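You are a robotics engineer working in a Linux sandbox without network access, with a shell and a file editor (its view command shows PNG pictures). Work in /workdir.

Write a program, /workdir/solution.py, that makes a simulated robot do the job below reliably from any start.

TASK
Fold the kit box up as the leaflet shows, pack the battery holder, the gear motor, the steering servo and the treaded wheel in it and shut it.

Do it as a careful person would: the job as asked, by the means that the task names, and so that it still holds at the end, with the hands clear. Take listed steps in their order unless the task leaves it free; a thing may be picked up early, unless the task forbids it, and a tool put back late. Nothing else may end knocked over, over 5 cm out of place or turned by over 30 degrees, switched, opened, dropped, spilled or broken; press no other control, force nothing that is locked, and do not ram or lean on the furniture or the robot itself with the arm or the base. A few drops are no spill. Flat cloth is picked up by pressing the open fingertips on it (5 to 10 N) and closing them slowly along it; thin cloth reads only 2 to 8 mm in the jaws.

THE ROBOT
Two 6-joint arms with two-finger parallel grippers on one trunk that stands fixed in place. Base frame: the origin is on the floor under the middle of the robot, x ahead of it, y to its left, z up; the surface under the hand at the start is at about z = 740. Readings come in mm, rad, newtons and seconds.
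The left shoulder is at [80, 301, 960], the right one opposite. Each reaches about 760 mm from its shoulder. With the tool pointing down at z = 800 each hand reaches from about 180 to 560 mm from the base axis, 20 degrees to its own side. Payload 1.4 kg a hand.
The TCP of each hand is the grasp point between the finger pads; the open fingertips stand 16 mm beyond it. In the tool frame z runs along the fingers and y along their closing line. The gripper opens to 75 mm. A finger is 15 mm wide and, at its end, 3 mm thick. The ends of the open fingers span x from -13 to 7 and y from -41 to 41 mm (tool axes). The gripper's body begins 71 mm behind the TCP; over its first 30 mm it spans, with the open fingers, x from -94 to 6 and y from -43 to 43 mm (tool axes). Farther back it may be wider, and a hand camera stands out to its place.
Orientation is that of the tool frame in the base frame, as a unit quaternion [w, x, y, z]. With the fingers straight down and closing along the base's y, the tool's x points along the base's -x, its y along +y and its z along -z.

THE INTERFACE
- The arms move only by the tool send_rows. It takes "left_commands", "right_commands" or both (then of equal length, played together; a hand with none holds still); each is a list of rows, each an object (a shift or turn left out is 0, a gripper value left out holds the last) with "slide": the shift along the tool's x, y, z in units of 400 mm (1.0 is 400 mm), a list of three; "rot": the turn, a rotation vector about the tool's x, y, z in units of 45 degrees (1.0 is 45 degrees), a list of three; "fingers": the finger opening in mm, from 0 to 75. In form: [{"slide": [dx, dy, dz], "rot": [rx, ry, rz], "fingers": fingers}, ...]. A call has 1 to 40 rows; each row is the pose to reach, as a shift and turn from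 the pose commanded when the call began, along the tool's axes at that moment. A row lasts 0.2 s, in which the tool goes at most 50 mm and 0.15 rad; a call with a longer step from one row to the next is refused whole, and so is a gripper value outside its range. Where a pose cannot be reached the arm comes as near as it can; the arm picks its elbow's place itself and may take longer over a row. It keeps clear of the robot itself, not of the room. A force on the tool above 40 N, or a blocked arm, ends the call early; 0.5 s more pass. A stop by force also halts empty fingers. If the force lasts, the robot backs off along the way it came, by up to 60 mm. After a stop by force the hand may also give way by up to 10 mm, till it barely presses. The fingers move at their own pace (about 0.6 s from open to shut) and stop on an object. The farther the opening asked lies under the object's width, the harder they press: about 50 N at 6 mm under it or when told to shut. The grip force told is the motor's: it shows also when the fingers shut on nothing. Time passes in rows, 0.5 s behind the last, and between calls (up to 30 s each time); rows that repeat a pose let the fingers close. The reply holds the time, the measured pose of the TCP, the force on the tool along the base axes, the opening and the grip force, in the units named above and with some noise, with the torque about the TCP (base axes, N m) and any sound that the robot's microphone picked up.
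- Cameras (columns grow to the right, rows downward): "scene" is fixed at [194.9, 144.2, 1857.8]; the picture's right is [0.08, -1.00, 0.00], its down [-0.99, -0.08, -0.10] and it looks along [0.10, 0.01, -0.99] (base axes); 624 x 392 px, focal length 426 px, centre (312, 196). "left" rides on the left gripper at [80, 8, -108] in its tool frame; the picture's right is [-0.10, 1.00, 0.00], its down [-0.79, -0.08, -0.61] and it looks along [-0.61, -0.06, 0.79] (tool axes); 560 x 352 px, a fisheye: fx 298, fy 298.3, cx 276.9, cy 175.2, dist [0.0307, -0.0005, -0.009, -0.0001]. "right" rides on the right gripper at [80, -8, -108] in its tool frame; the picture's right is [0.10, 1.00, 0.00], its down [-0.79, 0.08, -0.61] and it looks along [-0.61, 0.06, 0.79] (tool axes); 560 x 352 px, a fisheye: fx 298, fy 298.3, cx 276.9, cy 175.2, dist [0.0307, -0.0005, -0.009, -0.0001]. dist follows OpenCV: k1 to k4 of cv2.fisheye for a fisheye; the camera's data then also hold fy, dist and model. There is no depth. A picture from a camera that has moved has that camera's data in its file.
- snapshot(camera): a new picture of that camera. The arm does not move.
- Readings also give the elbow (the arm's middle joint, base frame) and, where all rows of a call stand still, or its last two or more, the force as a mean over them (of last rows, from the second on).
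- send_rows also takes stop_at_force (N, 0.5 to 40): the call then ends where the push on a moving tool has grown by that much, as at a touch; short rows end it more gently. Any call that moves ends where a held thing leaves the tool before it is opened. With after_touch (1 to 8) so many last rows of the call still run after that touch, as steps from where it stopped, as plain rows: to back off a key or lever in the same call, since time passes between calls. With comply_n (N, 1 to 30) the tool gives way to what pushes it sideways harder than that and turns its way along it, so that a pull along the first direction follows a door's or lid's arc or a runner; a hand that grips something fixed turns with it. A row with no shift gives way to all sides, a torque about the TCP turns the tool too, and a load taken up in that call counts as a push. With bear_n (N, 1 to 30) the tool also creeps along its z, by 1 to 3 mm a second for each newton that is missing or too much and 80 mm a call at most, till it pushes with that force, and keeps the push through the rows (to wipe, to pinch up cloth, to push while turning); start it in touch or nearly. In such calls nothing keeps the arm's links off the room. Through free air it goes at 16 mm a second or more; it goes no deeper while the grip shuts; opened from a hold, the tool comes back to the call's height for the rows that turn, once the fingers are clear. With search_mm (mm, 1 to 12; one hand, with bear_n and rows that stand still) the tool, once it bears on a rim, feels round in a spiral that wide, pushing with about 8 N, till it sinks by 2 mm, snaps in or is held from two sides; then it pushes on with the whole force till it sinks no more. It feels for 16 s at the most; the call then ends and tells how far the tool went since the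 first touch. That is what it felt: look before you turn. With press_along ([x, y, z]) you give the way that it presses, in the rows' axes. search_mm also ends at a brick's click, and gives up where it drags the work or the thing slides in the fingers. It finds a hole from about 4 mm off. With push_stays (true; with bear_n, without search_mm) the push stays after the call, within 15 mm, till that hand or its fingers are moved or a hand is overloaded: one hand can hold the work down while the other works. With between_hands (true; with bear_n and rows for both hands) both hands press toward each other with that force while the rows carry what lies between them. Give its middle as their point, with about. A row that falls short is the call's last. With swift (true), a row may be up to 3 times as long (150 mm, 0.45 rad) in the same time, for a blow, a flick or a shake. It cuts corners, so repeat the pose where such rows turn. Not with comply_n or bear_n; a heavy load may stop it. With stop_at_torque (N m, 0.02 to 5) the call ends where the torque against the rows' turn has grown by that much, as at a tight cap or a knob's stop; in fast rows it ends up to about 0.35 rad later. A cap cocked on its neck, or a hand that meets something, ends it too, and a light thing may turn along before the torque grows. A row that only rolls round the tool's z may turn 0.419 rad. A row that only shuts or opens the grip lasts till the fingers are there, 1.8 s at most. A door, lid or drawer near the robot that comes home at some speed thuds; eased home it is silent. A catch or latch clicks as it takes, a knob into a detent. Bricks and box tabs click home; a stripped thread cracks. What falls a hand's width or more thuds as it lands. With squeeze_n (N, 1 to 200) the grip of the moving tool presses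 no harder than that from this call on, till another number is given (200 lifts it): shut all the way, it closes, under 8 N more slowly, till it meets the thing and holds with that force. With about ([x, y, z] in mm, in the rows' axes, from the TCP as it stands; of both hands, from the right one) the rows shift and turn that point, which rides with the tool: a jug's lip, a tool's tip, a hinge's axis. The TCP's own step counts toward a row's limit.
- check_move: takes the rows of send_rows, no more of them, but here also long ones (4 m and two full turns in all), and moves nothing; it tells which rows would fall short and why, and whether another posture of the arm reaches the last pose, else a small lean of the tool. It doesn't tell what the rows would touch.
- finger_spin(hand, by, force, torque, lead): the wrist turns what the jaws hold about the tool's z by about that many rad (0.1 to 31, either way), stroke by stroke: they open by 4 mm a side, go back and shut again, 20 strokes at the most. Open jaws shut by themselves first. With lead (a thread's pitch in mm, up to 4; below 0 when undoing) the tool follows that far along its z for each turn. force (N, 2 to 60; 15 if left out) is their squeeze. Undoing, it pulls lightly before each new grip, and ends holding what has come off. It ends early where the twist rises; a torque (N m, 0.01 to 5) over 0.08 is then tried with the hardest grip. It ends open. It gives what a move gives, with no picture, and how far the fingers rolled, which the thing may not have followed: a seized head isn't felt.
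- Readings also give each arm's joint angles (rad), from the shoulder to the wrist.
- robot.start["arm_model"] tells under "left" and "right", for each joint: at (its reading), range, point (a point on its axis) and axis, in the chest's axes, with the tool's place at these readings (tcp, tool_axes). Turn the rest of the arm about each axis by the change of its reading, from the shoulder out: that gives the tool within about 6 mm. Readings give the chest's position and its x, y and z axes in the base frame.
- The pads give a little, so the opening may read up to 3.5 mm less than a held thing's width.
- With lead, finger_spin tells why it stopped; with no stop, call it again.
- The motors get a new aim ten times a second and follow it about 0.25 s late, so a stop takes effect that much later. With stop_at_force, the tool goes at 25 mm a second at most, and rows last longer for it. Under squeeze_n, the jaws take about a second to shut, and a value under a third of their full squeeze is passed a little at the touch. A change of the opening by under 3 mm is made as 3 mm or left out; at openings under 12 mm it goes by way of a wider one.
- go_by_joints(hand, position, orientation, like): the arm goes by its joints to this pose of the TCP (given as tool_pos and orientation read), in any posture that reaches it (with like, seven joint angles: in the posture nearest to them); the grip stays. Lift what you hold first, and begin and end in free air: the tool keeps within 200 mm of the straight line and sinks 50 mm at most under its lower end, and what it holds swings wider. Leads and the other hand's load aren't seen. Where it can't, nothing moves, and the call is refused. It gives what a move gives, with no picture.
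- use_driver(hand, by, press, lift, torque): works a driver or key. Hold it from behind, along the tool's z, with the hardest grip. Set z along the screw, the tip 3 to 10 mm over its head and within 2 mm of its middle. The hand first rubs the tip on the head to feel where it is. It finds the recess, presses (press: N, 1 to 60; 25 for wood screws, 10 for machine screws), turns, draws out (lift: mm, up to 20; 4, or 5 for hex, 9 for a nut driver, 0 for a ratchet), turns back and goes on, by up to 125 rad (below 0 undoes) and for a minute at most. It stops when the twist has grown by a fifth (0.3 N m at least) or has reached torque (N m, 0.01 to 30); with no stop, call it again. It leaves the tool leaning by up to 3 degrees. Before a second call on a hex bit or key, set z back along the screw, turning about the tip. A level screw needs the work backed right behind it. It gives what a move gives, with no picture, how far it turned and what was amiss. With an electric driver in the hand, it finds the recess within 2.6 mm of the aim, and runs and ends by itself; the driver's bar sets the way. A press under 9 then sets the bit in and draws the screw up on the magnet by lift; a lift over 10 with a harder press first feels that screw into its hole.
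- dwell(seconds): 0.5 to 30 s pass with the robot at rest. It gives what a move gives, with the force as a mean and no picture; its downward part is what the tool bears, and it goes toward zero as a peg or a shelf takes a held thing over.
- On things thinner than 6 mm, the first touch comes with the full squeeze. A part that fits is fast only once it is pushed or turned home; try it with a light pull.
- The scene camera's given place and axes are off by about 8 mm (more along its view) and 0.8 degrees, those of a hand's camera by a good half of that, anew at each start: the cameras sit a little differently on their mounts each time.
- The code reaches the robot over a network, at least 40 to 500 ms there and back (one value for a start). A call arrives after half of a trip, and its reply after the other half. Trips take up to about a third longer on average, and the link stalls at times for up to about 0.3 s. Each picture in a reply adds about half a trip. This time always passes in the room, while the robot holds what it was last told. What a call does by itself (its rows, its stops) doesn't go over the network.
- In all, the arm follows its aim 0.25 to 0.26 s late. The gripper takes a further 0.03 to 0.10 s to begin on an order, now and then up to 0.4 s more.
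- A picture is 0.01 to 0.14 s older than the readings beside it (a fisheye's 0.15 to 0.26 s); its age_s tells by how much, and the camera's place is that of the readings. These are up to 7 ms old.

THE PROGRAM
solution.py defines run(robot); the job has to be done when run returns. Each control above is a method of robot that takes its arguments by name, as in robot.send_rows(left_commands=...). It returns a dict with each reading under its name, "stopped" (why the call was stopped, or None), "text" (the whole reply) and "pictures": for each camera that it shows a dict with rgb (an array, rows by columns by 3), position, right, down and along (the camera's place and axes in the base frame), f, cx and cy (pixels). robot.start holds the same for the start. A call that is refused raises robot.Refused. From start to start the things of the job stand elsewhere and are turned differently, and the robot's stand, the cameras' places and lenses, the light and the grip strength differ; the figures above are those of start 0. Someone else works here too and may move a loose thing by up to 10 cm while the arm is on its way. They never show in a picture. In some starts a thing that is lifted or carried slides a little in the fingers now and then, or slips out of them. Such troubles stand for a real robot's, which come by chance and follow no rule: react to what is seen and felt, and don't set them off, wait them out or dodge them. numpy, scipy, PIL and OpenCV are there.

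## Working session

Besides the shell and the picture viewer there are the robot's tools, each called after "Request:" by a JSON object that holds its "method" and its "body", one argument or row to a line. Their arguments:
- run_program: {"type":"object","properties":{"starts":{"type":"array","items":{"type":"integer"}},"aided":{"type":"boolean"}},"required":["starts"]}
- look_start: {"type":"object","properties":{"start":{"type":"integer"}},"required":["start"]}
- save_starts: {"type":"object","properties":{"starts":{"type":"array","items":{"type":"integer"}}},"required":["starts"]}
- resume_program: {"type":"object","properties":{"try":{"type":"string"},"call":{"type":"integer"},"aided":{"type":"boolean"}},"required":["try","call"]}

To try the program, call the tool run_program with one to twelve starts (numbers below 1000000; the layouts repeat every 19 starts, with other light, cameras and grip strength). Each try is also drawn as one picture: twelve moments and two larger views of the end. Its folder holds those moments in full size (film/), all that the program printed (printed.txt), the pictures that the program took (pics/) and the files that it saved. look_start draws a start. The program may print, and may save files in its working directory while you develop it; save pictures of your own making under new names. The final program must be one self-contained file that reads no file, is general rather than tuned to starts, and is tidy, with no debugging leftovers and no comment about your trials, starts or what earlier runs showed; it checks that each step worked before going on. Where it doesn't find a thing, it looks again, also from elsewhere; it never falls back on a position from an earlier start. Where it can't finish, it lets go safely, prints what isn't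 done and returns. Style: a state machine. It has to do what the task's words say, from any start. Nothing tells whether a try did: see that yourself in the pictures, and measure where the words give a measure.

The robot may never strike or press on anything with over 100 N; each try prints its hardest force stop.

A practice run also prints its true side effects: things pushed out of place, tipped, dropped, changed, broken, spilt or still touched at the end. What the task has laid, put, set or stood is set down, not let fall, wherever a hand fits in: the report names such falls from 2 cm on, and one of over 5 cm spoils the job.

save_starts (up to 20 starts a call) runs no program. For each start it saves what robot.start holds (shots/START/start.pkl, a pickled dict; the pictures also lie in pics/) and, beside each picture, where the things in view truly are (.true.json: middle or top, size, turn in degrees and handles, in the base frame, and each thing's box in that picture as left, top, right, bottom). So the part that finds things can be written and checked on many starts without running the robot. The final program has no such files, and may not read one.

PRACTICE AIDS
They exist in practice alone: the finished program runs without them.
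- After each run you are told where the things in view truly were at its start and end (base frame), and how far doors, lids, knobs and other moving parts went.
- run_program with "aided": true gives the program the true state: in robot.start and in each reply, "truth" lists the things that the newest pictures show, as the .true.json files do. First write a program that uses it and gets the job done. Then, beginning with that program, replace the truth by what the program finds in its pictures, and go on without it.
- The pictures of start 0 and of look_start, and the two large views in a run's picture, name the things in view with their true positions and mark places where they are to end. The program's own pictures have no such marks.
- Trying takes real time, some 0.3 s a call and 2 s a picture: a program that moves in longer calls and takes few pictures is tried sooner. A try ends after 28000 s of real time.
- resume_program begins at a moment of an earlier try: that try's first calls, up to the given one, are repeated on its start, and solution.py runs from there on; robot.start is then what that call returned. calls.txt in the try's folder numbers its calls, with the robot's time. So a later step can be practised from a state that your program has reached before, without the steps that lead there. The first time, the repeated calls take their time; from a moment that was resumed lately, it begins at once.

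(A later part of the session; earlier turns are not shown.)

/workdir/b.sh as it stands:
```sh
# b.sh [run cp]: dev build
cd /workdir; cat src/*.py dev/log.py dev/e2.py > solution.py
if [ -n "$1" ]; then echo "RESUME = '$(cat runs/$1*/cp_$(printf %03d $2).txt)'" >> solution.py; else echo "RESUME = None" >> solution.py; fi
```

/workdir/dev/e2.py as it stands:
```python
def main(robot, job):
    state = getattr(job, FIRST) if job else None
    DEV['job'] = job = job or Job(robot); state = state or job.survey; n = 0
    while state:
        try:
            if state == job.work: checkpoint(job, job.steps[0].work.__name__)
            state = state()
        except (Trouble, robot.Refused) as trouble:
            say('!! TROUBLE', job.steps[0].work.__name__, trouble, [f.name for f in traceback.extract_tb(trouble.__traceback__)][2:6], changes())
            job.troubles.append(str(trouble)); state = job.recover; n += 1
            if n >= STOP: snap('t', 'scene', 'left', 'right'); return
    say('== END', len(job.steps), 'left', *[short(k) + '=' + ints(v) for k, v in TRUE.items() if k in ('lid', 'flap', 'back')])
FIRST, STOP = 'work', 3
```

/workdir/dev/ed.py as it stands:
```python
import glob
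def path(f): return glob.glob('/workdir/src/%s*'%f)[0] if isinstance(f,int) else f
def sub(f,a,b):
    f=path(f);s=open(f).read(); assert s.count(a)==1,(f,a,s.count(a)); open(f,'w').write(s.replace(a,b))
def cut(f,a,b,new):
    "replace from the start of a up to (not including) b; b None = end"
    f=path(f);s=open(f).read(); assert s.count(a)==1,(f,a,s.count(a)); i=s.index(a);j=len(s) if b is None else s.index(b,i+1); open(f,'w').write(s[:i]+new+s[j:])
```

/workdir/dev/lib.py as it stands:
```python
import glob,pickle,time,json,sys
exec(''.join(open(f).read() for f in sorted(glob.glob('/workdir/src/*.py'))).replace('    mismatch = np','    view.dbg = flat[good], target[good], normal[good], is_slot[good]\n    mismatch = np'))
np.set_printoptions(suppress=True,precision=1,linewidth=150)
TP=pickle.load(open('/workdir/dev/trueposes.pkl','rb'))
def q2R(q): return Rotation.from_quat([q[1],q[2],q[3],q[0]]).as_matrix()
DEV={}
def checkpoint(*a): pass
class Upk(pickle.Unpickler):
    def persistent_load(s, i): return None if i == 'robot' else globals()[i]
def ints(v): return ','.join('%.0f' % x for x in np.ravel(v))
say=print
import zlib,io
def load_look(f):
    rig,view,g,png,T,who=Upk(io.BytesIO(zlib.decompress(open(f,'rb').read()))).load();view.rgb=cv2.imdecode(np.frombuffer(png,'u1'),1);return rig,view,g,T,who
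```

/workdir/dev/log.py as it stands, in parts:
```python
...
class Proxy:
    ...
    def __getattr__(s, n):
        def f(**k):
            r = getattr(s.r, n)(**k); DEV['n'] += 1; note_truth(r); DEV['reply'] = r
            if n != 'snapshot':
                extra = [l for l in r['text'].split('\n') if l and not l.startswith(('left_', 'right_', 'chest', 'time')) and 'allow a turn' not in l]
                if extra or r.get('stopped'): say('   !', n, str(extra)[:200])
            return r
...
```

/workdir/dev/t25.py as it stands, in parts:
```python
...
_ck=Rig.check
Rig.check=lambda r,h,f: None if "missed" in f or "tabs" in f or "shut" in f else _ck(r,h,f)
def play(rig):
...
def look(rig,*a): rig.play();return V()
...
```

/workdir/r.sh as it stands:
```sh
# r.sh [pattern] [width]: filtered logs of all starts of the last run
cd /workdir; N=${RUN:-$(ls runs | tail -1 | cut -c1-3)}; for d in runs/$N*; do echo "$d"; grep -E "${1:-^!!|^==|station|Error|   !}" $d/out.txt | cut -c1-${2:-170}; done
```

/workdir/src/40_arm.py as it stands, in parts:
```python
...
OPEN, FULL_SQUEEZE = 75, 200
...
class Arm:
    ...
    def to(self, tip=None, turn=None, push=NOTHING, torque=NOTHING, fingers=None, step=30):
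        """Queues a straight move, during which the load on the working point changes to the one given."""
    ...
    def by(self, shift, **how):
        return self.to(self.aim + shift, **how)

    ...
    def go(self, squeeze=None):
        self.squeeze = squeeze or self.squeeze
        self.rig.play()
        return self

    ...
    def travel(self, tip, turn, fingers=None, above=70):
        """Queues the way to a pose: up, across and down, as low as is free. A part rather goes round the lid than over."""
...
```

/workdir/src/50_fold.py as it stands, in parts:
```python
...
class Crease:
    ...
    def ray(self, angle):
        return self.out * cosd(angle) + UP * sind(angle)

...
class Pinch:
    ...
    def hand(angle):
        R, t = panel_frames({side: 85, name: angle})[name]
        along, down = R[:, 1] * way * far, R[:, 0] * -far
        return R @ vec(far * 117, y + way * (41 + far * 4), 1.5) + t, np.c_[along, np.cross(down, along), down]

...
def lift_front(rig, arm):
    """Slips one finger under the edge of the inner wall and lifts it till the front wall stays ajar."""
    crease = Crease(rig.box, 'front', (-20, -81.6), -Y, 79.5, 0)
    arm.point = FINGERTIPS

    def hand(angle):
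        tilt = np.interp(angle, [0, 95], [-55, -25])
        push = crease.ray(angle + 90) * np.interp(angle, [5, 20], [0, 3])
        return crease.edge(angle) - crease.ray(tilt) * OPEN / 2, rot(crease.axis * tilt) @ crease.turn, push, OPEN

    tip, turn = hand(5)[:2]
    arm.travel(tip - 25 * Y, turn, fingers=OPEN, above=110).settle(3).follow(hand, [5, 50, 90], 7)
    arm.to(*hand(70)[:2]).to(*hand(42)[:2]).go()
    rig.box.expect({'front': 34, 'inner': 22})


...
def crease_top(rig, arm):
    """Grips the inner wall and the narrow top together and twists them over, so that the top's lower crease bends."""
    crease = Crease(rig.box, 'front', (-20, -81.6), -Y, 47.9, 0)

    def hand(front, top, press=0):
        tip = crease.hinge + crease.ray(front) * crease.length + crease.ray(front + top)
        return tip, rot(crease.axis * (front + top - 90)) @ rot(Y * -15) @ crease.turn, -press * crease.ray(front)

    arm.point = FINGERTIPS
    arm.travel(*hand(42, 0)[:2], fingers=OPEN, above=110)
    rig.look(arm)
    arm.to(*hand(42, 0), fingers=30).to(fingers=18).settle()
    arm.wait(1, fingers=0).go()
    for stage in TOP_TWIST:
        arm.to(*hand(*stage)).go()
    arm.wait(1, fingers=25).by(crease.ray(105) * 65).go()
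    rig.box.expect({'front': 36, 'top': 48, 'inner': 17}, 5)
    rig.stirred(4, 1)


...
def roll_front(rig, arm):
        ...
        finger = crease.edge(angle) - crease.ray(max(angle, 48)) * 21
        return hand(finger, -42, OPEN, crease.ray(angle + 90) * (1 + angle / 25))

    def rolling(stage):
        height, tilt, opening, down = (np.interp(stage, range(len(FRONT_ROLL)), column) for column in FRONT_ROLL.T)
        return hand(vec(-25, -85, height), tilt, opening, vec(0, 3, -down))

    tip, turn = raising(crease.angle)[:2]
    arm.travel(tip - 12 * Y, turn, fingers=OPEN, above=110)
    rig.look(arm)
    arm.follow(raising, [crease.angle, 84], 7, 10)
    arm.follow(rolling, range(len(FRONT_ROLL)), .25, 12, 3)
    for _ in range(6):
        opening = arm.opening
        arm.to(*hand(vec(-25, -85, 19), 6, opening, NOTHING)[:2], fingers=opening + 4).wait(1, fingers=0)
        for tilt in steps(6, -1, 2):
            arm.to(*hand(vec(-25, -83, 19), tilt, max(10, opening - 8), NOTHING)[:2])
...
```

```bash
cd /workdir && export OMP_NUM_THREADS=1 OPENBLAS_NUM_THREADS=1; python3 - <<'E'
import sys; sys.path.insert(0,'dev')
from ed import *
sub(50,"arm.to(*hand(70)[:2]).to(*hand(42)[:2]).go()","arm.to(*hand(70)[:2]).to(*hand(42)[:2]).by(-45 * Y).go()")
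sub(50,"""    arm.travel(*hand(42, 0)[:2], fingers=OPEN, above=110)
    rig.look(arm)
    arm.to(*hand(42, 0), fingers=30)""","""    tip, turn = hand(42, 0)[:2]
    arm.travel(tip + 65 * crease.ray(50), turn, fingers=OPEN, above=80).to(tip)
    rig.look(arm)
    arm.to(tip, turn, fingers=30)""")
sub(50,"arm.travel(tip - 12 * Y, turn","arm.travel(tip - 18 * Y, turn")
sub('dev/t25.py','if "missed" in f','if "missed" in f or "show" in f')
E
python3 dev/t25.py 24 27 29 34 2>&1 | cut -c1-330; sed -i "s/^FIRST, STOP = .*/FIRST, STOP = 'work', 2/" dev/e2.py; sh b.sh
```

```text
5 holder r0/0 >372,-400 h42; servo l0/0 >312,440 h45; drag | drag | holder r0/12 >34,36 h117; motor l0/12 >33,-41 h77; servo l0/12 >-39,-33 h77; wheel r-60/22 >-41,27 h144; 16s
8 drag | drag | holder r0/22 >34,-36 h84; motor l0/12 >34,41 h145; servo l0/12 >-39,34 h126; wheel r-30/12 >-41,-27 h79; 16s
10 holder r-15/40 >512,-400 h77; wheel r-90/0 >352,-480 h42; drag drag | drag | holder r0/12 >34,-36 h78; motor l0/12 >34,41 h119; servo l0/22 >-39,33 h146; wheel r-90/12 >-41,-27 h77; 16s
15 holder r0/0 >472,-420 h46; motor l0/0 >352,380 h42; servo l-15/40 >532,280 h42; wheel r-90/40 >552,-360 h44; drag | drag | holder r0/12 >34,-36 h77; motor l0/12 >34,41 h116; servo l0/12 >-39,34 h137; wheel r-90/12 >-41,-27 h84; 16s
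```

Request:
{"method": "run_program", "body": {
  "starts": [9,21,22,24,29,36],
  "aided": true
}}

```text
start 9: the program ran to its end; ended at 1126 s after 432 calls; force stops 0; side effects: none; picture: runs/088_start9/film.png
truly, at the start (base frame, mm): kit box middle [418.0, -112.0, 742.0], turned 1.0 degrees; battery holder middle [367.0, -378.0, 749.0], turned 114.0 degrees; kit box inside top [418.0, -110.0, 743.0], turned 1.0 degrees; gear motor middle [481.0, 283.0, 749.0], turned 23.0 degrees; steering servo middle [623.0, 207.0, 749.0], turned 88.0 degrees; treaded wheel middle [544.0, -383.0, 749.0], turned -37.0 degrees; kit box left front ear middle [310.0, -221.0, 742.0], turned to 0.0 degrees (shut 90.0, open 0.0); kit box wall top middle [421.0, -245.0, 742.0], turned to 0.0 degrees (shut 90.0, open 0.0); kit box front wall middle [420.0, -218.0, 742.0], turned to 0.0 degrees (shut 90.0, open 0.0); kit box inner wall middle [422.0, -272.0, 742.0], turned to 0.0 degrees (shut 90.0, open 0.0); kit box left side middle [308.0, -114.0, 742.0], turned to -0.0 degrees (shut 90.0, open 0.0); kit box left lid wing middle [314.0, 96.0, 741.0], turned to 0.0 degrees (shut 90.0, open 0.0); kit box left back ear middle [306.0, -9.0, 742.0], turned to -0.0 degrees (shut 90.0, open 0.0); kit box lid middle [415.0, 94.0, 741.0], turned to 0.1 degrees (shut 90.0, open 0.0); kit box right front ear middle [531.0, -217.0, 742.0], turned to 0.0 degrees (shut 90.0, open 0.0); kit box back wall middle [416.0, -6.0, 742.0], turned to -0.1 degrees (shut 90.0, open 0.0)
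truly, at the end (base frame, mm): kit box inside top [386.0, -97.0, 743.0], turned 5.0 degrees; steering servo middle [346.0, -65.0, 752.0], turned -175.0 degrees; kit box wall top middle [393.0, -177.0, 790.0], turned to 79.5 degrees (shut 90.0, open 0.0); kit box front wall middle [393.0, -180.0, 766.0], turned to 89.5 degrees (shut 90.0, open 0.0); kit box inner wall middle [392.0, -173.0, 767.0], turned to 99.6 degrees (shut 90.0, open 0.0); kit box lid flap middle [392.0, -169.0, 763.0], turned to 84.7 degrees (shut 90.0, open 0.0); kit box left side middle [300.0, -106.0, 766.0], turned to 89.7 degrees (shut 90.0, open 0.0); kit box left lid wing middle [308.0, -101.0, 768.0], turned to 101.9 degrees (shut 90.0, open 0.0); kit box lid middle [385.0, -92.0, 786.0], turned to 94.9 degrees (shut 90.0, open 0.0); kit box right side middle [472.0, -91.0, 766.0], turned to 89.7 degrees (shut 90.0, open 0.0); kit box back wall middle [379.0, -16.0, 766.0], turned to 87.6 degrees (shut 90.0, open 0.0)
truly, parts that move: kit box left front ear turns from 90 (shut) to 0 (open) degrees: 0 at the start, -76.3 to 166.7 on the way, 89.6 at the end; kit box wall top turns from 90 (shut) to 0 (open) degrees: 0 at the start, 0 to 98 on the way, 79.5 at the end; kit box front wall turns from 90 (shut) to 0 (open) degrees: 0 at the start, -0.1 to 91 on the way, 89.5 at the end; kit box inner wall turns from 90 (shut) to 0 (open) degrees: 0 at the start, 0 to 114.6 on the way, 99.6 at the end; kit box left side turns from 90 (shut) to 0 (open) degrees: -0 at the start, -0 to 162.2 on the way, 89.7 at the end; kit box left lid wing turns from 90 (shut) to 0 (open) degrees: 0 at the start, 0 to 172 on the way, 101.9 at the end; kit box left back ear turns from 90 (shut) to 0 (open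) degrees: -0 at the start, -76.6 to 164.9 on the way, 89.9 at the end; kit box lid turns from 90 (shut) to 0 (open) degrees: 0.1 at the start, -0.4 to 94.9 on the way, 94.9 at the end
The box is folded, packed and shut.

start 21: the program ran to its end; ended at 255 s after 114 calls; force stops 2, the hardest at 40 N; side effects: kit box left side is still touched; picture: runs/088_start21/film.png
truly, at the start (base frame, mm): kit box middle [323.0, -131.0, 741.0], turned -7.0 degrees; battery holder middle [563.0, -464.0, 749.0], turned 145.0 degrees; kit box inside top [323.0, -130.0, 743.0], turned -7.0 degrees; gear motor middle [315.0, 368.0, 749.0], turned 47.0 degrees; steering servo middle [460.0, 205.0, 749.0], turned 104.0 degrees; treaded wheel middle [378.0, -428.0, 749.0], turned 46.0 degrees; kit box front wall middle [310.0, -236.0, 741.0], turned to -0.0 degrees (shut 90.0, open 0.0); kit box wall top middle [307.0, -263.0, 741.0], turned to -0.0 degrees (shut 90.0, open 0.0); kit box inner wall middle [303.0, -290.0, 741.0], turned to 0.0 degrees (shut 90.0, open 0.0); kit box left front ear middle [200.0, -225.0, 741.0], turned to -0.0 degrees (shut 90.0, open 0.0); kit box right front ear middle [420.0, -251.0, 741.0], turned to -0.0 degrees (shut 90.0, open 0.0); kit box left side middle [213.0, -118.0, 741.0], turned to 0.0 degrees (shut 90.0, open 0.0); kit box right side middle [433.0, -145.0, 741.0], turned to 0.0 degrees (shut 90.0, open 0.0); kit box lid flap middle [359.0, 169.0, 741.0], turned to 0.0 degrees (shut 90.0, open 0.0); kit box back wall middle [335.0, -26.0, 741.0], turned to -0.0 degrees (shut 90.0, open 0.0); kit box left back ear middle [226.0, -13.0, 741.0], turned to 0.0 degrees (shut 90.0, open 0.0)
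truly, at the end (base frame, mm): kit box middle [408.0, -163.0, 742.0], turned 6.0 degrees; battery holder middle [563.0, -464.0, 749.0], turned 145.0 degrees; kit box inside top [408.0, -161.0, 743.0], turned 6.0 degrees; gear motor middle [315.0, 368.0, 749.0], turned 47.0 degrees; steering servo middle [509.0, 399.0, 749.0], turned -164.0 degrees; treaded wheel middle [271.0, -405.0, 749.0], turned 38.0 degrees; kit box left side middle [321.0, -173.0, 766.0], turned to 86.7 degrees (shut 90.0, open 0.0); kit box left front ear middle [332.0, -280.0, 765.0], turned to -1.3 degrees (shut 90.0, open 0.0); kit box front wall middle [420.0, -268.0, 742.0], turned to 0.0 degrees (shut 90.0, open 0.0); kit box wall top middle [423.0, -295.0, 742.0], turned to 0.0 degrees (shut 90.0, open 0.0); kit box inner wall middle [426.0, -322.0, 742.0], turned to 0.0 degrees (shut 90.0, open 0.0); kit box left back ear middle [308.0, -68.0, 765.0], turned to -1.3 degrees (shut 90.0, open 0.0); kit box back wall middle [396.0, -58.0, 741.0], turned to -0.0 degrees (shut 90.0, open 0.0); kit box right side middle [518.0, -151.0, 742.0], turned to 0.0 degrees (shut 90.0, open 0.0); kit box right front ear middle [530.0, -258.0, 742.0], turned to -0.0 degrees (shut 90.0, open 0.0); kit box right back ear middle [506.0, -46.0, 742.0], turned to 0.0 degrees (shut 90.0, open 0.0)
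truly, parts that move: kit box front wall turns from 90 (shut) to 0 (open) degrees: -0 at the start, -0 to 0.2 on the way, 0 at the end; kit box wall top turns from 90 (shut) to 0 (open) degrees: -0 at the start, -0 to -0 on the way, 0 at the end; kit box inner wall turns from 90 (shut) to 0 (open) degrees: 0 at the start, 0 to 0 on the way, 0 at the end; kit box left front ear turns from 90 (shut) to 0 (open) degrees: -0 at the start, -1.3 to -0 on the way, -1.3 at the end; kit box right front ear turns from 90 (shut) to 0 (open) degrees: -0 at the start, -0 to -0 on the way, -0 at the end; kit box left side turns from 90 (shut) to 0 (open) degrees: 0 at the start, 0 to 132.9 on the way, 86.7 at the end; kit box right side turns from 90 (shut) to 0 (open) degrees: 0 at the start, 0 to 0 on the way, 0 at the end; kit box lid flap turns from 90 (shut) to 0 (open) degrees: 0 at the start, 0 to 0.1 on the way, 0.1 at the end

start 22: the program ran to its end; ended at 476 s after 187 calls; force stops 1, the hardest at 40 N; side effects: kit box is still touched; kit box right side is still touched; picture: runs/088_start22/film.png
truly, at the start (base frame, mm): kit box middle [357.0, -132.0, 741.0], turned -9.0 degrees; battery holder middle [438.0, -417.0, 749.0], turned 53.0 degrees; kit box inside top [357.0, -130.0, 743.0], turned -9.0 degrees; gear motor middle [441.0, 262.0, 749.0], turned -70.0 degrees; steering servo middle [284.0, 199.0, 749.0], turned -140.0 degrees; treaded wheel middle [612.0, -343.0, 749.0], turned 178.0 degrees; kit box inner wall middle [332.0, -290.0, 741.0], turned to 0.0 degrees (shut 90.0, open 0.0); kit box left back ear middle [265.0, -11.0, 741.0], turned to 0.0 degrees (shut 90.0, open 0.0); kit box wall top middle [336.0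, -263.0, 741.0], turned to -0.0 degrees (shut 90.0, open 0.0); kit box left lid wing middle [291.0, 91.0, 741.0], turned to 0.0 degrees (shut 90.0, open 0.0); kit box front wall middle [340.0, -236.0, 741.0], turned to -0.0 degrees (shut 90.0, open 0.0); kit box back wall middle [374.0, -27.0, 741.0], turned to -0.0 degrees (shut 90.0, open 0.0); kit box lid middle [390.0, 72.0, 741.0], turned to 0.0 degrees (shut 90.0, open 0.0); kit box left front ear middle [231.0, -220.0, 741.0], turned to -0.0 degrees (shut 90.0, open 0.0); kit box right front ear middle [449.0, -255.0, 741.0], turned to -0.0 degrees (shut 90.0, open 0.0); kit box left side middle [248.0, -114.0, 741.0], turned to 0.0 degrees (shut 90.0, open 0.0)
truly, at the end (base frame, mm): kit box middle [288.0, -159.0, 741.0], turned 1.0 degrees; battery holder middle [474.0, -412.0, 749.0], turned -16.0 degrees; kit box inside top [288.0, -158.0, 743.0], turned 1.0 degrees; gear motor middle [512.0, 328.0, 749.0], turned 3.0 degrees; steering servo middle [334.0, 387.0, 749.0], turned -163.0 degrees; treaded wheel middle [572.0, -372.0, 749.0], turned 124.0 degrees; kit box right side middle [372.0, -158.0, 766.0], turned to 95.5 degrees (shut 90.0, open 0.0); kit box right front ear middle [376.0, -265.0, 766.0], turned to -4.2 degrees (shut 90.0, open 0.0); kit box right back ear middle [372.0, -53.0, 766.0], turned to -4.3 degrees (shut 90.0, open 0.0); kit box front wall middle [290.0, -265.0, 742.0], turned to 0.0 degrees (shut 90.0, open 0.0); kit box wall top middle [290.0, -293.0, 742.0], turned to -0.0 degrees (shut 90.0, open 0.0); kit box back wall middle [286.0, -54.0, 741.0], turned to -0.0 degrees (shut 90.0, open 0.0); kit box inner wall middle [291.0, -319.0, 742.0], turned to 0.0 degrees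 (shut 90.0, open 0.0); kit box left side middle [201.0, -161.0, 766.0], turned to 90.6 degrees (shut 90.0, open 0.0); kit box left front ear middle [188.0, -265.0, 766.0], turned to -31.1 degrees (shut 90.0, open 0.0); kit box left back ear middle [185.0, -60.0, 766.0], turned to -31.5 degrees (shut 90.0, open 0.0)
truly, parts that move: kit box inner wall turns from 90 (shut) to 0 (open) degrees: 0 at the start, 0 to 0 on the way, 0 at the end; kit box left back ear turns from 90 (shut) to 0 (open) degrees: 0 at the start, -54 to 0 on the way, -31.5 at the end; kit box wall top turns from 90 (shut) to 0 (open) degrees: -0 at the start, -0 to -0 on the way, -0 at the end; kit box left lid wing turns from 90 (shut) to 0 (open) degrees: 0 at the start, 0 to 0.1 on the way, 0 at the end; kit box front wall turns from 90 (shut) to 0 (open) degrees: -0 at the start, -0 to 0.5 on the way, 0 at the end; kit box back wall turns from 90 (shut) to 0 (open) degrees: -0 at the start, -0 to 0.1 on the way, -0 at the end; kit box lid turns from 90 (shut) to 0 (open) degrees: 0 at the start, 0 to 0 on the way, 0 at the end; kit box left front ear turns from 90 (shut) to 0 (open) degrees: -0 at the start, -53.6 to -0 on the way, -31.1 at the end

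start 24: the program ran to its end; ended at 1166 s after 436 calls; force stops 0; side effects: kit wheel was dropped, not set down; treaded wheel was let fall 10 cm into its place; picture: runs/088_start24/film.png
truly, at the start (base frame, mm): kit box middle [409.0, -2.0, 742.0], turned -179.0 degrees; battery holder middle [398.0, -366.0, 749.0], turned 170.0 degrees; kit box inside top [409.0, -4.0, 743.0], turned -179.0 degrees; gear motor middle [461.0, 406.0, 749.0], turned -178.0 degrees; steering servo middle [490.0, 295.0, 749.0], turned -8.0 degrees; treaded wheel middle [624.0, -322.0, 749.0], turned 85.0 degrees; kit box right front ear middle [297.0, 104.0, 742.0], turned to 0.0 degrees (shut 90.0, open 0.0); kit box right lid wing middle [311.0, -213.0, 741.0], turned to 0.0 degrees (shut 90.0, open 0.0); kit box lid middle [411.0, -208.0, 741.0], turned to 0.1 degrees (shut 90.0, open 0.0); kit box right back ear middle [299.0, -109.0, 742.0], turned to -0.0 degrees (shut 90.0, open 0.0); kit box wall top middle [407.0, 131.0, 742.0], turned to 0.0 degrees (shut 90.0, open 0.0); kit box back wall middle [410.0, -108.0, 742.0], turned to -0.1 degrees (shut 90.0, open 0.0); kit box front wall middle [407.0, 104.0, 742.0], turned to 0.0 degrees (shut 90.0, open 0.0); kit box inner wall middle [407.0, 158.0, 742.0], turned to 0.0 degrees (shut 90.0, open 0.0); kit box right side middle [298.0, -4.0, 742.0], turned to -0.0 degrees (shut 90.0, open 0.0); kit box lid flap middle [412.0, -304.0, 741.0], turned to -0.0 degrees (shut 90.0, open 0.0)
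truly, at the end (base frame, mm): kit box middle [383.0, 105.0, 741.0], turned 173.0 degrees; battery holder middle [408.0, 60.0, 752.0], turned 173.0 degrees; kit box inside top [383.0, 103.0, 743.0], turned 173.0 degrees; gear motor middle [419.0, 141.0, 752.0], turned 173.0 degrees; steering servo middle [349.0, 144.0, 752.0], turned -7.0 degrees; treaded wheel middle [204.0, -182.0, 749.0], turned 172.0 degrees; kit box wall top middle [393.0, 183.0, 790.0], turned to 80.6 degrees (shut 90.0, open 0.0); kit box inner wall middle [392.0, 179.0, 767.0], turned to 98.5 degrees (shut 90.0, open 0.0); kit box front wall middle [393.0, 186.0, 766.0], turned to 89.5 degrees (shut 90.0, open 0.0); kit box right side middle [296.0, 116.0, 766.0], turned to 88.7 degrees (shut 90.0, open 0.0); kit box right front ear middle [335.0, 190.0, 766.0], turned to 89.9 degrees (shut 90.0, open 0.0); kit box left front ear middle [450.0, 175.0, 766.0], turned to 89.9 degrees (shut 90.0, open 0.0); kit box right back ear middle [314.0, 37.0, 766.0], turned to 94.3 degrees (shut 90.0, open 0.0); kit box left side middle [469.0, 94.0, 766.0], turned to 88.7 degrees (shut 90.0, open 0.0); kit box left back ear middle [433.0, 22.0, 766.0], turned to 94.8 degrees (shut 90.0, open 0.0); kit box back wall middle [370.0, 5.0, 757.0], turned to 39.5 degrees (shut 90.0, open 0.0)
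truly, parts that move: kit box right front ear turns from 90 (shut) to 0 (open) degrees: 0 at the start, -69.8 to 166.9 on the way, 89.9 at the end; kit box right lid wing turns from 90 (shut) to 0 (open) degrees: 0 at the start, 0 to 172 on the way, 102.4 at the end; kit box lid turns from 90 (shut) to 0 (open) degrees: 0.1 at the start, -0.5 to 10.4 on the way, 0.1 at the end; kit box right back ear turns from 90 (shut) to 0 (open) degrees: -0 at the start, -70 to 166.4 on the way, 94.3 at the end; kit box wall top turns from 90 (shut) to 0 (open) degrees: 0 at the start, 0 to 97.4 on the way, 80.6 at the end; kit box back wall turns from 90 (shut) to 0 (open) degrees: -0.1 at the start, -4.4 to 88.5 on the way, 39.5 at the end; kit box front wall turns from 90 (shut) to 0 (open) degrees: 0 at the start, -0.1 to 91.8 on the way, 89.5 at the end; kit box inner wall turns from 90 (shut) to 0 (open) degrees: 0 at the start, -0.8 to 111.9 on the way, 98.5 at the end

start 29: the program ran to its end; ended at 366 s after 157 calls; force stops 1, the hardest at 102 N; side effects: kit box is still touched; kit box right side is still touched; picture: runs/088_start29/film.png
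truly, at the start (base frame, mm): kit box middle [446.0, 37.0, 741.0], turned -24.0 degrees; battery holder middle [640.0, -201.0, 749.0], turned 88.0 degrees; kit box inside top [446.0, 39.0, 743.0], turned -24.0 degrees; gear motor middle [403.0, 413.0, 749.0], turned 2.0 degrees; steering servo middle [606.0, 405.0, 749.0], turned -2.0 degrees; treaded wheel middle [363.0, -279.0, 749.0], turned 70.0 degrees; kit box left back ear middle [387.0, 178.0, 741.0], turned to 0.0 degrees (shut 90.0, open 0.0); kit box inner wall middle [381.0, -109.0, 741.0], turned to 0.0 degrees (shut 90.0, open 0.0); kit box wall top middle [392.0, -85.0, 741.0], turned to -0.0 degrees (shut 90.0, open 0.0); kit box left front ear middle [301.0, -17.0, 741.0], turned to -0.0 degrees (shut 90.0, open 0.0); kit box front wall middle [403.0, -60.0, 741.0], turned to -0.0 degrees (shut 90.0, open 0.0); kit box left side middle [344.0, 82.0, 741.0], turned to 0.0 degrees (shut 90.0, open 0.0); kit box left lid wing middle [438.0, 269.0, 741.0], turned to 0.0 degrees (shut 90.0, open 0.0); kit box back wall middle [488.0, 134.0, 741.0], turned to -0.0 degrees (shut 90.0, open 0.0); kit box right front ear middle [503.0, -106.0, 741.0], turned to -0.0 degrees (shut 90.0, open 0.0); kit box lid middle [529.0, 226.0, 741.0], turned to 0.0 degrees (shut 90.0, open 0.0)
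truly, at the end (base frame, mm): kit box middle [356.0, -180.0, 741.0], turned 2.0 degrees; battery holder middle [514.0, -403.0, 749.0], turned -10.0 degrees; kit box inside top [356.0, -178.0, 743.0], turned 2.0 degrees; gear motor middle [403.0, 413.0, 749.0], turned 2.0 degrees; steering servo middle [606.0, 405.0, 749.0], turned -2.0 degrees; kit box right side middle [442.0, -177.0, 766.0], turned to 91.0 degrees (shut 90.0, open 0.0); kit box right front ear middle [446.0, -284.0, 766.0], turned to -1.0 degrees (shut 90.0, open 0.0); kit box front wall middle [360.0, -285.0, 742.0], turned to 0.7 degrees (shut 90.0, open 0.0); kit box right back ear middle [439.0, -71.0, 765.0], turned to -1.2 degrees (shut 90.0, open 0.0); kit box wall top middle [361.0, -313.0, 742.0], turned to -0.0 degrees (shut 90.0, open 0.0); kit box back wall middle [352.0, -74.0, 741.0], turned to 0.0 degrees (shut 90.0, open 0.0); kit box inner wall middle [362.0, -340.0, 742.0], turned to -0.0 degrees (shut 90.0, open 0.0); kit box left side middle [269.0, -183.0, 766.0], turned to 89.0 degrees (shut 90.0, open 0.0); kit box left front ear middle [262.0, -289.0, 765.0], turned to -21.0 degrees (shut 90.0, open 0.0); kit box left back ear middle [256.0, -80.0, 765.0], turned to -21.2 degrees (shut 90.0, open 0.0); kit box right lid wing middle [449.0, 33.0, 742.0], turned to 0.1 degrees (shut 90.0, open 0.0)
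truly, parts that move: kit box left back ear turns from 90 (shut) to 0 (open) degrees: 0 at the start, -42.4 to 0 on the way, -21.2 at the end; kit box inner wall turns from 90 (shut) to 0 (open) degrees: 0 at the start, 0 to 0 on the way, -0 at the end; kit box wall top turns from 90 (shut) to 0 (open) degrees: -0 at the start, -0 to -0 on the way, -0 at the end; kit box left front ear turns from 90 (shut) to 0 (open) degrees: -0 at the start, -41.9 to -0 on the way, -21 at the end; kit box front wall turns from 90 (shut) to 0 (open) degrees: -0 at the start, -0 to 0.8 on the way, 0.7 at the end; kit box left side turns from 90 (shut) to 0 (open) degrees: 0 at the start, 0 to 152.4 on the way, 89 at the end; kit box left lid wing turns from 90 (shut) to 0 (open) degrees: 0 at the start, 0 to 0.1 on the way, 0.1 at the end; kit box back wall turns from 90 (shut) to 0 (open) degrees: -0 at the start, -0 to 0.1 on the way, 0 at the end

start 36: the program ran to its end; ended at 732 s after 328 calls; force stops 0; side effects: kit box lid is still touched; picture: runs/088_start36/film.png
truly, at the start (base frame, mm): kit box middle [401.0, 50.0, 741.0], turned -3.0 degrees; battery holder middle [462.0, -311.0, 749.0], turned 110.0 degrees; kit box inside top [401.0, 52.0, 743.0], turned -3.0 degrees; gear motor middle [498.0, 188.0, 752.0], turned 62.0 degrees; steering servo middle [234.0, 377.0, 749.0], turned -71.0 degrees; treaded wheel middle [510.0, -88.0, 752.0], turned 166.0 degrees; kit box back wall middle [407.0, 155.0, 741.0], turned to -0.0 degrees (shut 90.0, open 0.0); kit box left back ear middle [296.0, 161.0, 741.0], turned to 0.0 degrees (shut 90.0, open 0.0); kit box inner wall middle [392.0, -110.0, 742.0], turned to -0.0 degrees (shut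 90.0, open 0.0); kit box left front ear middle [284.0, -51.0, 742.0], turned to -0.0 degrees (shut 90.0, open 0.0); kit box wall top middle [393.0, -83.0, 742.0], turned to -0.0 degrees (shut 90.0, open 0.0); kit box lid middle [412.0, 256.0, 741.0], turned to 0.0 degrees (shut 90.0, open 0.0); kit box left lid wing middle [312.0, 265.0, 741.0], turned to 0.0 degrees (shut 90.0, open 0.0); kit box front wall middle [395.0, -56.0, 742.0], turned to -0.0 degrees (shut 90.0, open 0.0); kit box left side middle [290.0, 56.0, 741.0], turned to 0.0 degrees (shut 90.0, open 0.0); kit box right back ear middle [517.0, 149.0, 741.0], turned to 0.0 degrees (shut 90.0, open 0.0)
truly, at the end (base frame, mm): kit box middle [356.0, -189.0, 742.0], turned 3.0 degrees; battery holder middle [514.0, -410.0, 749.0], turned 167.0 degrees; kit box inside top [356.0, -187.0, 743.0], turned 3.0 degrees; steering servo middle [319.0, 433.0, 749.0], turned -3.0 degrees; treaded wheel middle [277.0, -413.0, 749.0], turned 55.0 degrees; kit box lid flap middle [341.0, 113.0, 741.0], turned to 0.1 degrees (shut 90.0, open 0.0); kit box left back ear middle [256.0, -90.0, 765.0], turned to -17.9 degrees (shut 90.0, open 0.0); kit box lid middle [346.0, 17.0, 741.0], turned to 0.1 degrees (shut 90.0, open 0.0); kit box back wall middle [351.0, -83.0, 742.0], turned to -0.2 degrees (shut 90.0, open 0.0); kit box left lid wing middle [245.0, 15.0, 742.0], turned to 0.1 degrees (shut 90.0, open 0.0); kit box left side middle [270.0, -193.0, 766.0], turned to 89.2 degrees (shut 90.0, open 0.0); kit box right lid wing middle [446.0, 26.0, 742.0], turned to 0.1 degrees (shut 90.0, open 0.0); kit box right back ear middle [445.0, -80.0, 766.0], turned to -17.4 degrees (shut 90.0, open 0.0); kit box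 right side middle [443.0, -184.0, 766.0], turned to 90.3 degrees (shut 90.0, open 0.0); kit box inner wall middle [360.0, -263.0, 767.0], turned to 98.5 degrees (shut 90.0, open 0.0); kit box wall top middle [360.0, -267.0, 790.0], turned to 80.6 degrees (shut 90.0, open 0.0)
truly, parts that move: kit box back wall turns from 90 (shut) to 0 (open) degrees: -0 at the start, -1.8 to 0.3 on the way, -0.2 at the end; kit box left back ear turns from 90 (shut) to 0 (open) degrees: 0 at the start, -60.3 to 0 on the way, -17.9 at the end; kit box inner wall turns from 90 (shut) to 0 (open) degrees: -0 at the start, -1.2 to 114.3 on the way, 98.5 at the end; kit box left front ear turns from 90 (shut) to 0 (open) degrees: -0 at the start, -59.9 to 165.5 on the way, 89.6 at the end; kit box wall top turns from 90 (shut) to 0 (open) degrees: -0 at the start, -0 to 99.5 on the way, 80.6 at the end; kit box lid turns from 90 (shut) to 0 (open) degrees: 0 at the start, 0 to 2.2 on the way, 0.1 at the end; kit box left lid wing turns from 90 (shut) to 0 (open) degrees: 0 at the start, 0 to 0.1 on the way, 0.1 at the end; kit box front wall turns from 90 (shut) to 0 (open) degrees: -0 at the start, -0.1 to 90.9 on the way, 89.5 at the end
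```

```bash
cd /workdir; sh r.sh "^!!|== END|Error|   ! " 200
```

```text
runs/088_start21
   ! send_rows ['stops so far: 1, the hardest at 40 N', 'stopped in row 4 (right hand): the force on the tool passed its limit at 40 N (the readings are from after the stop); the commanded pose is now
!! TROUBLE fold_sides a move was cut short ['fold_sides', 'crease_in_stages', 'bend', 'go'] 
   ! send_rows ['stops so far: 1, the hardest at 40 N']
   ! send_rows ['stops so far: 1, the hardest at 40 N']
   ! send_rows ['stops so far: 1, the hardest at 40 N']
   ! send_rows ['stops so far: 1, the hardest at 40 N']
   ! send_rows ['stops so far: 1, the hardest at 40 N']
   ! send_rows ['stops so far: 1, the hardest at 40 N']
   ! send_rows ['stops so far: 1, the hardest at 40 N']
   ! send_rows ['stops so far: 1, the hardest at 40 N']
   ! send_rows ['stops so far: 1, the hardest at 40 N']
   ! send_rows ['stops so far: 1, the hardest at 40 N']
   ! send_rows ['stops so far: 1, the hardest at 40 N']
   ! send_rows ['stops so far: 1, the hardest at 40 N']
   ! send_rows ['stops so far: 1, the hardest at 40 N']
   ! send_rows ['stops so far: 1, the hardest at 40 N']
   ! send_rows ['stops so far: 1, the hardest at 40 N']
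   ! send_rows ['stops so far: 1, the hardest at 40 N']
   ! send_rows ['stops so far: 1, the hardest at 40 N']
   ! send_rows ['stops so far: 1, the hardest at 40 N']
   ! send_rows ['stops so far: 1, the hardest at 40 N']
   ! send_rows ['stops so far: 1, the hardest at 40 N']
   ! send_rows ['stops so far: 1, the hardest at 40 N']
   ! send_rows ['stops so far: 1, the hardest at 40 N']
   ! send_rows ['stops so far: 1, the hardest at 40 N']
   ! send_rows ['stops so far: 1, the hardest at 40 N']
   ! send_rows ['stops so far: 1, the hardest at 40 N']
   ! send_rows ['stops so far: 1, the hardest at 40 N']
   ! send_rows ['stops so far: 1, the hardest at 40 N']
   ! send_rows ['stops so far: 1, the hardest at 40 N']
   ! send_rows ['stops so far: 1, the hardest at 40 N']
   ! send_rows ['stops so far: 1, the hardest at 40 N']
   ! send_rows ['stops so far: 1, the hardest at 40 N']
   ! send_rows ['stops so far: 2, the hardest at 40 N', 'stopped in row 2 (right hand): the force on the tool passed its limit at 40 N (the readings are from after the stop); the commanded pose is now
!! TROUBLE fold_sides a move was cut short ['fold_sides', 'crease_in_stages', 'bend', 'go'] 
runs/088_start22
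   ! send_rows ['stopped in row 28 (right hand): the held thing left the tool; the commanded pose is now the measured one']
!! TROUBLE fold_sides the box does not look as it should ['fold_sides', 'crease_in_stages', 'look', 'dlook'] 
   ! send_rows ['stops so far: 1, the hardest at 40 N', 'stopped in row 20 (right hand): the force on the tool passed its limit at 40 N (the readings are from after the stop); the commanded pose is no
!! TROUBLE fold_sides a move was cut short ['fold_sides', 'crease_in_stages', 'bend', 'go'] 
runs/088_start24
   ! send_rows ['heard: click, click']
   ! send_rows ["right hand out of reach, approached as far as the arm can: row 17 (row 17: the arm would meet the robot's body; short by 6.0 mm and 0.017 rad)"]
!! TROUBLE pack a move was cut short ['pack', 'pack_part', 'move_part', 'put_down'] 
   ! send_rows ['heard: thud']
!! TROUBLE pack the treaded wheel cannot be moved to a better place ['pack', 'pack_part', 'lay_aside'] 
runs/088_start29
!! TROUBLE fold_sides the battery holder does not stay where it is ['bring_to_station', 'lay_aside', 'move_part'] 
   ! send_rows ['stops so far: 1, the hardest at 102 N', 'stopped in row 3 (right hand): the force on the tool passed its limit at 102 N (the readings are from after the stop); the commanded pose is n
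!! TROUBLE fold_sides a move was cut short ['fold_sides', 'crease_in_stages', 'bend', 'go'] 
runs/088_start36
   ! send_rows ['stopped in row 28 (right hand): the held thing left the tool; the commanded pose is now the measured one']
   ! send_rows ['stops so far: 1', 'stopped in row 6 (left hand): the arm was blocked (hand on something outside); the commanded pose is now the measured one']
!! TROUBLE fold_front_ears a move was cut short ['fold_front_ears', 'fold_ears', 'hold_down', 'go'] 
   ! send_rows ['stops so far: 1']
   ! send_rows ['stops so far: 1']
   ! send_rows ['stops so far: 1']
   ! send_rows ['stops so far: 1']
   ! send_rows ['stops so far: 1']
   ! send_rows ['stops so far: 1']
   ! send_rows ['stops so far: 1']
   ! send_rows ['stops so far: 1']
   ! send_rows ['stops so far: 1']
   ! send_rows ['stops so far: 1']
   ! send_rows ['stops so far: 1']
   ! send_rows ['stops so far: 1']
   ! send_rows ['stops so far: 1']
   ! send_rows ['stops so far: 1']
   ! send_rows ['stops so far: 1']
   ! send_rows ['stops so far: 1']
   ! send_rows ['stops so far: 1']
   ! send_rows ['stops so far: 1']
   ! send_rows ['stops so far: 1']
   ! send_rows ['stops so far: 1']
   ! send_rows ['stops so far: 1']
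   ! send_rows ['stops so far: 1']
   ! send_rows ['stops so far: 1']
   ! send_rows ['stops so far: 1']
   ! send_rows ['stops so far: 1']
   ! send_rows ['stops so far: 1']
   ! send_rows ['stops so far: 1']
   ! send_rows ['stops so far: 1']
   ! send_rows ['stops so far: 1']
   ! send_rows ['stops so far: 1']
   ! send_rows ['stops so far: 1']
   ! send_rows ['stops so far: 1']
   ! send_rows ['stops so far: 1']
   ! send_rows ['stops so far: 1']
   ! send_rows ['stops so far: 1']
   ! send_rows ['stops so far: 1']
   ! send_rows ['stops so far: 1']
   ! send_rows ['stops so far: 1']
   ! send_rows ['stops so far: 1']
   ! send_rows ['stops so far: 1']
   ! send_rows ['stops so far: 1']
   ! send_rows ['stops so far: 1']
   ! send_rows ['stops so far: 1']
   ! send_rows ['stops so far: 1']
   ! send_rows ['stops so far: 1']
   ! send_rows ['stops so far: 1']
   ! send_rows ['stops so far: 1']
   ! send_rows ['stops so far: 1']
   ! send_rows ['stops so far: 1']
   ! send_rows ['stops so far: 1']
   ! send_rows ['stops so far: 1']
   ! send_rows ['stops so far: 1']
   ! send_rows ['stops so far: 1']
   ! send_rows ['stops so far: 1']
   ! send_rows ['stops so far: 1']
   ! send_rows ['stops so far: 1']
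   ! send_rows ['stops so far: 1']
   ! send_rows ['stops so far: 1']
   ! send_rows ['stops so far: 1']
   ! send_rows ['stops so far: 1']
   ! send_rows ['stops so far: 1']
   ! send_rows ['stops so far: 1']
   ! send_rows ['stops so far: 1']
   ! send_rows ['stops so far: 1']
   ! send_rows ['stops so far: 1']
   ! send_rows ['stops so far: 1']
   ! send_rows ['stops so far: 1']
   ! send_rows ['stops so far: 1']
   ! send_rows ['stops so far: 1']
   ! send_rows ['stops so far: 1']
   ! send_rows ['stops so far: 1']
   ! send_rows ['stops so far: 1']
   ! send_rows ['stops so far: 1']
   ! send_rows ['stops so far: 1']
   ! send_rows ['stops so far: 1']
   ! send_rows ['stops so far: 1']
   ! send_rows ['stops so far: 1']
   ! send_rows ['stops so far: 1']
   ! send_rows ['stops so far: 1']
   ! send_rows ['stops so far: 1']
   ! send_rows ['stops so far: 1']
   ! send_rows ['stops so far: 1']
   ! send_rows ['stops so far: 1']
   ! send_rows ['stops so far: 1']
   ! send_rows ['stops so far: 1']
   ! send_rows ['stops so far: 1']
   ! send_rows ['stops so far: 1']
   ! send_rows ['stops so far: 1']
   ! send_rows ['stops so far: 1']
   ! send_rows ['stops so far: 1']
   ! send_rows ['stops so far: 1']
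   ! send_rows ['stops so far: 1']
   ! send_rows ['stops so far: 1']
   ! send_rows ['stops so far: 1']
   ! send_rows ['heard: click, click', 'stops so far: 1']
   ! send_rows ['stops so far: 1']
   ! send_rows ['stops so far: 1']
   ! send_rows ['stops so far: 1']
   ! send_rows ['stops so far: 1']
   ! send_rows ['stops so far: 1']
   ! send_rows ['stops so far: 1']
   ! send_rows ['stops so far: 1']
   ! send_rows ['stops so far: 1']
   ! send_rows ['stops so far: 1']
   ! send_rows ['stops so far: 1']
   ! send_rows ['stops so far: 1']
   ! send_rows ['stops so far: 1']
!! TROUBLE fold_back_ears the fingers have missed the back ear- ['fold_back_ears', 'fold_ears', 'turn_ear', 'check'] 
runs/088_start9
   ! send_rows ['heard: click, click']
== END 0 left lid=95 back=88 flap=85
```

```bash
cd /workdir && python3 - <<'E'
import sys; sys.path.insert(0,'dev')
from ed import *
sub('dev/log.py',"'chest', 'time'))","'chest', 'time', 'stops so'))")
sub('dev/log.py',"str(extra)[:200]","re.sub(r'\\(the readings.*|; the commanded.*', '', str(extra))[:200]")
E
for s in 21 22 29; do echo "-- $s"; grep -v -E "stops so far: 1, the hardest at 40 N'\]|take_stock|park" runs/088_start$s/out.txt | sed -n '/CP .* fold_sides/,$p' | grep -E "^[*L=!]|   !" | sed -E 's/ [bf]e[-+][ =][-0-9~()]*//g; s/crease_in_stages//; s/\(the readings.*//' | cut -c1-130 | tail -$([ $s = 21 ] && echo 19 || echo 22); done
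```

```text
-- 21
== CP 56 fold_sides
L59 r  181/0.99/-104 d2,-2,1 r0,0,-0 boxerr1,3,0
*62 r bend -102,-50,1 e3,0,0 r0,-1,0 F4,-1,-27 o67/9 box=385,-171,741,1,0
*63 r bend -90,-50,21 e3,-1,-1 r0,-1,1 F6,1,-28 o58/7 box=387,-171,741,1,0 s-=51
*64 r bend -97,-50,20 e-2,1,2 r1,1,-0 F-2,-1,-21 o74 box=389,-170,741,1,0 s-=22
L67 r  172/1.00/-92 d-1,0,1 r0,0,-0 boxerr1,2,1 s- 24~2(22)
   ! send_rows ['stops so far: 1, the hardest at 40 N', 'stopped in row 4 (right hand): the force on the tool passed its limit at 
!! TROUBLE fold_sides a move was cut short ['fold_sides', '', 'bend', 'go'] 
== CP 95 fold_sides
L97 r  180/1.00/-104 d0,0,1 r0,0,-0 boxerr0,3,1
*101 r bend -83,-50,19 e11,-1,-1 r0,-2,1 F3,1,-28 o46/2 s-=89
*102 r bend -93,-50,21 e6,1,2 r1,-1,-0 F-3,2,-22 o74 s-=43
L105 r  170/0.95/-88 d1,1,1 r0,0,0 boxerr1,2,0 s- 44~2(43)
*110 r bend -60,-50,5 e1,1,8 r0,1,-0 F2,1,-29 o16/16 s-=133
   ! send_rows ['stops so far: 2, the hardest at 40 N', 'stopped in row 2 (right hand): the force on the tool passed its limit at 
*111 r bend -69,-55,15 e0,0,0 r0,0,0 F0,-1,-1 o26 box=395,-168,742,3,0 s-=93
!! TROUBLE fold_sides a move was cut short ['fold_sides', '', 'bend', 'go'] 
-- 22
   ! send_rows ['stopped in row 28 (right hand): the held thing left the tool; the commanded pose is now the measured one']
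*122 r bend 58,-20,5 e2,-3,-5 r0,0,0 F-6,1,-24 o10 box=369,-156,741,1,0 s+=95
*123 r bend 83,-20,21 e0,0,-1 r0,0,0 F-1,0,-21 o74 box=362,-154,741,1,0 s+=72
*124 r bend 83,-20,65 e-13,-2,-10 r0,4,0 F5,3,-1 o75 box=360,-154,742,1,0
L126 r  51/0.25/174 d0,0,0 r0,0,0 boxerr29,-10,0 s+ 65~5(72)
!! TROUBLE fold_sides the box does not look as it should ['fold_sides', '', 'look', 'dlook'] 
*160 r pick_up 253,-192,14 e-1,-1,-1 r0,0,0 F2,0,-4 o49/26 wheel=614,-344,749,178,0
*161 r put_down 213,-220,34 e-7,4,-11 r1,2,-0 F0,0,0 o49/26 wheel=569,-371,759,124,3
*162 r put_down 213,-220,34 e-3,-1,0 r0,0,-0 F-1,0,1 o49/26 wheel=573,-374,770,124,1
*163 r put_down 213,-220,34 e-1,2,-4 r0,0,0 F2,0,-0 o49/26 wheel=575,-374,767,124,1
*164 r put_down 213,-220,14 e-4,3,-2 r0,1,0 F5,-1,-4 o49/26 wheel=572,-372,749,124,1
L168 l drag 106/0.94/-36 d0,0,-1 r0,0,-0 boxerr-4,-8,-0
L170 r drag 279/0.90/-183 d-1,-2,-0 r0,0,-0 boxerr-4,-8,-0
*172 l drag -48,250,73 e1,1,-2 r0,0,0 F0,-1,1 o75 box=337,-163,742,4,0
L173 r drag 279/0.92/-192 d5,-1,0 r0,0,2 boxerr-3,-7,-0
== CP 173 fold_sides
L176 r  203/0.92/-89 d0,0,-1 r0,0,-0 boxerr-3,-7,-0
L178 r  170/0.97/-33 d0,-1,-0 r0,0,-0 boxerr-3,-7,-0
*183 r bend 77,-20,15 e-8,-1,-3 r0,1,0 F-3,0,-29 o66 s+=85
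   ! send_rows ['stops so far: 1, the hardest at 40 N', 'stopped in row 20 (right hand): the force on the tool passed its limit at
*184 r bend 62,-16,21 e0,0,0 r0,0,0 F-1,-1,-1 o22/2 box=310,-159,742,2,0 s+=106
!! TROUBLE fold_sides a move was cut short ['fold_sides', '', 'bend', 'go'] 
-- 29
*108 r bend -83,-50,19 e10,1,-4 r0,-2,1 F6,0,-28 o47 s-=89
*109 r bend -93,-50,22 e6,1,1 r1,-1,0 F-2,0,-21 o74 s-=43
*110 r bend -93,-50,65 e1,0,-0 r0,0,-0 F-2,0,0 o75 box=388,-182,742,5,0
L112 r  154/0.95/-131 d2,1,1 r0,0,0 boxerr-5,2,-1 s- 43~2(43)
*117 r bend -61,-50,5 e1,1,8 r0,0,-0 F1,-1,-29 o15/18 s-=132
*118 r bend -86,-50,20 e6,2,1 r1,-1,-0 F-2,1,-21 o74 s-=76
L121 r  173/0.98/-105 d-1,0,1 r0,0,-0 boxerr-3,1,0 s- 76~2(76)
*124 r bend -75,-50,15 e5,-1,-2 r0,-1,0 F4,0,-26 o66 s-=80
*126 r bend -50,-50,5 e-1,0,7 r0,1,-0 F3,0,-25 o19/5 s-=152
*127 r bend -72,-50,21 e5,1,-0 r1,-1,-0 F-2,1,-20 o74 s-=90
L130 r  185/0.91/-100 d0,0,1 r0,0,0 boxerr-3,1,0 s- 89~2(90)
L132 r  141/0.95/-53 d-3,-1,1 r0,0,0 boxerr-2,2,0
*136 r bend 88,-20,22 e-9,1,-7 r0,2,-0 F-3,0,-28 o57/7 s+=55
*137 r bend 96,-20,22 e-1,-1,1 r0,0,-0 F1,0,-21 o74 box=383,-180,741,4,0 s+=24
L140 r  141/0.97/-58 d1,0,-0 r0,0,0 boxerr2,2,-0 s+ 28~2(24)
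*144 r bend 77,-20,18 e-12,-2,-9 r0,3,-0 F-4,-2,-27 o37 s+=102
*145 r bend 90,-20,24 e-2,-2,1 r-1,0,-1 F2,0,-22 o74 s+=50
L148 r  140/0.89/-41 d2,-1,0 r0,0,-0 boxerr0,3,0 s+ 51~2(50)
*153 r bend 58,-20,5 e-3,-4,3 r-2,0,-0 F0,0,-28 o14/20 s+=135
   ! send_rows ['stops so far: 1, the hardest at 102 N', 'stopped in row 3 (right hand): the force on the tool passed its limit at
*154 r bend 66,-20,12 e0,0,0 r0,0,0 F1,1,-4 o18 box=357,-179,741,2,0 s+=89
!! TROUBLE fold_sides a move was cut short ['fold_sides', '', 'bend', 'go'] 
```

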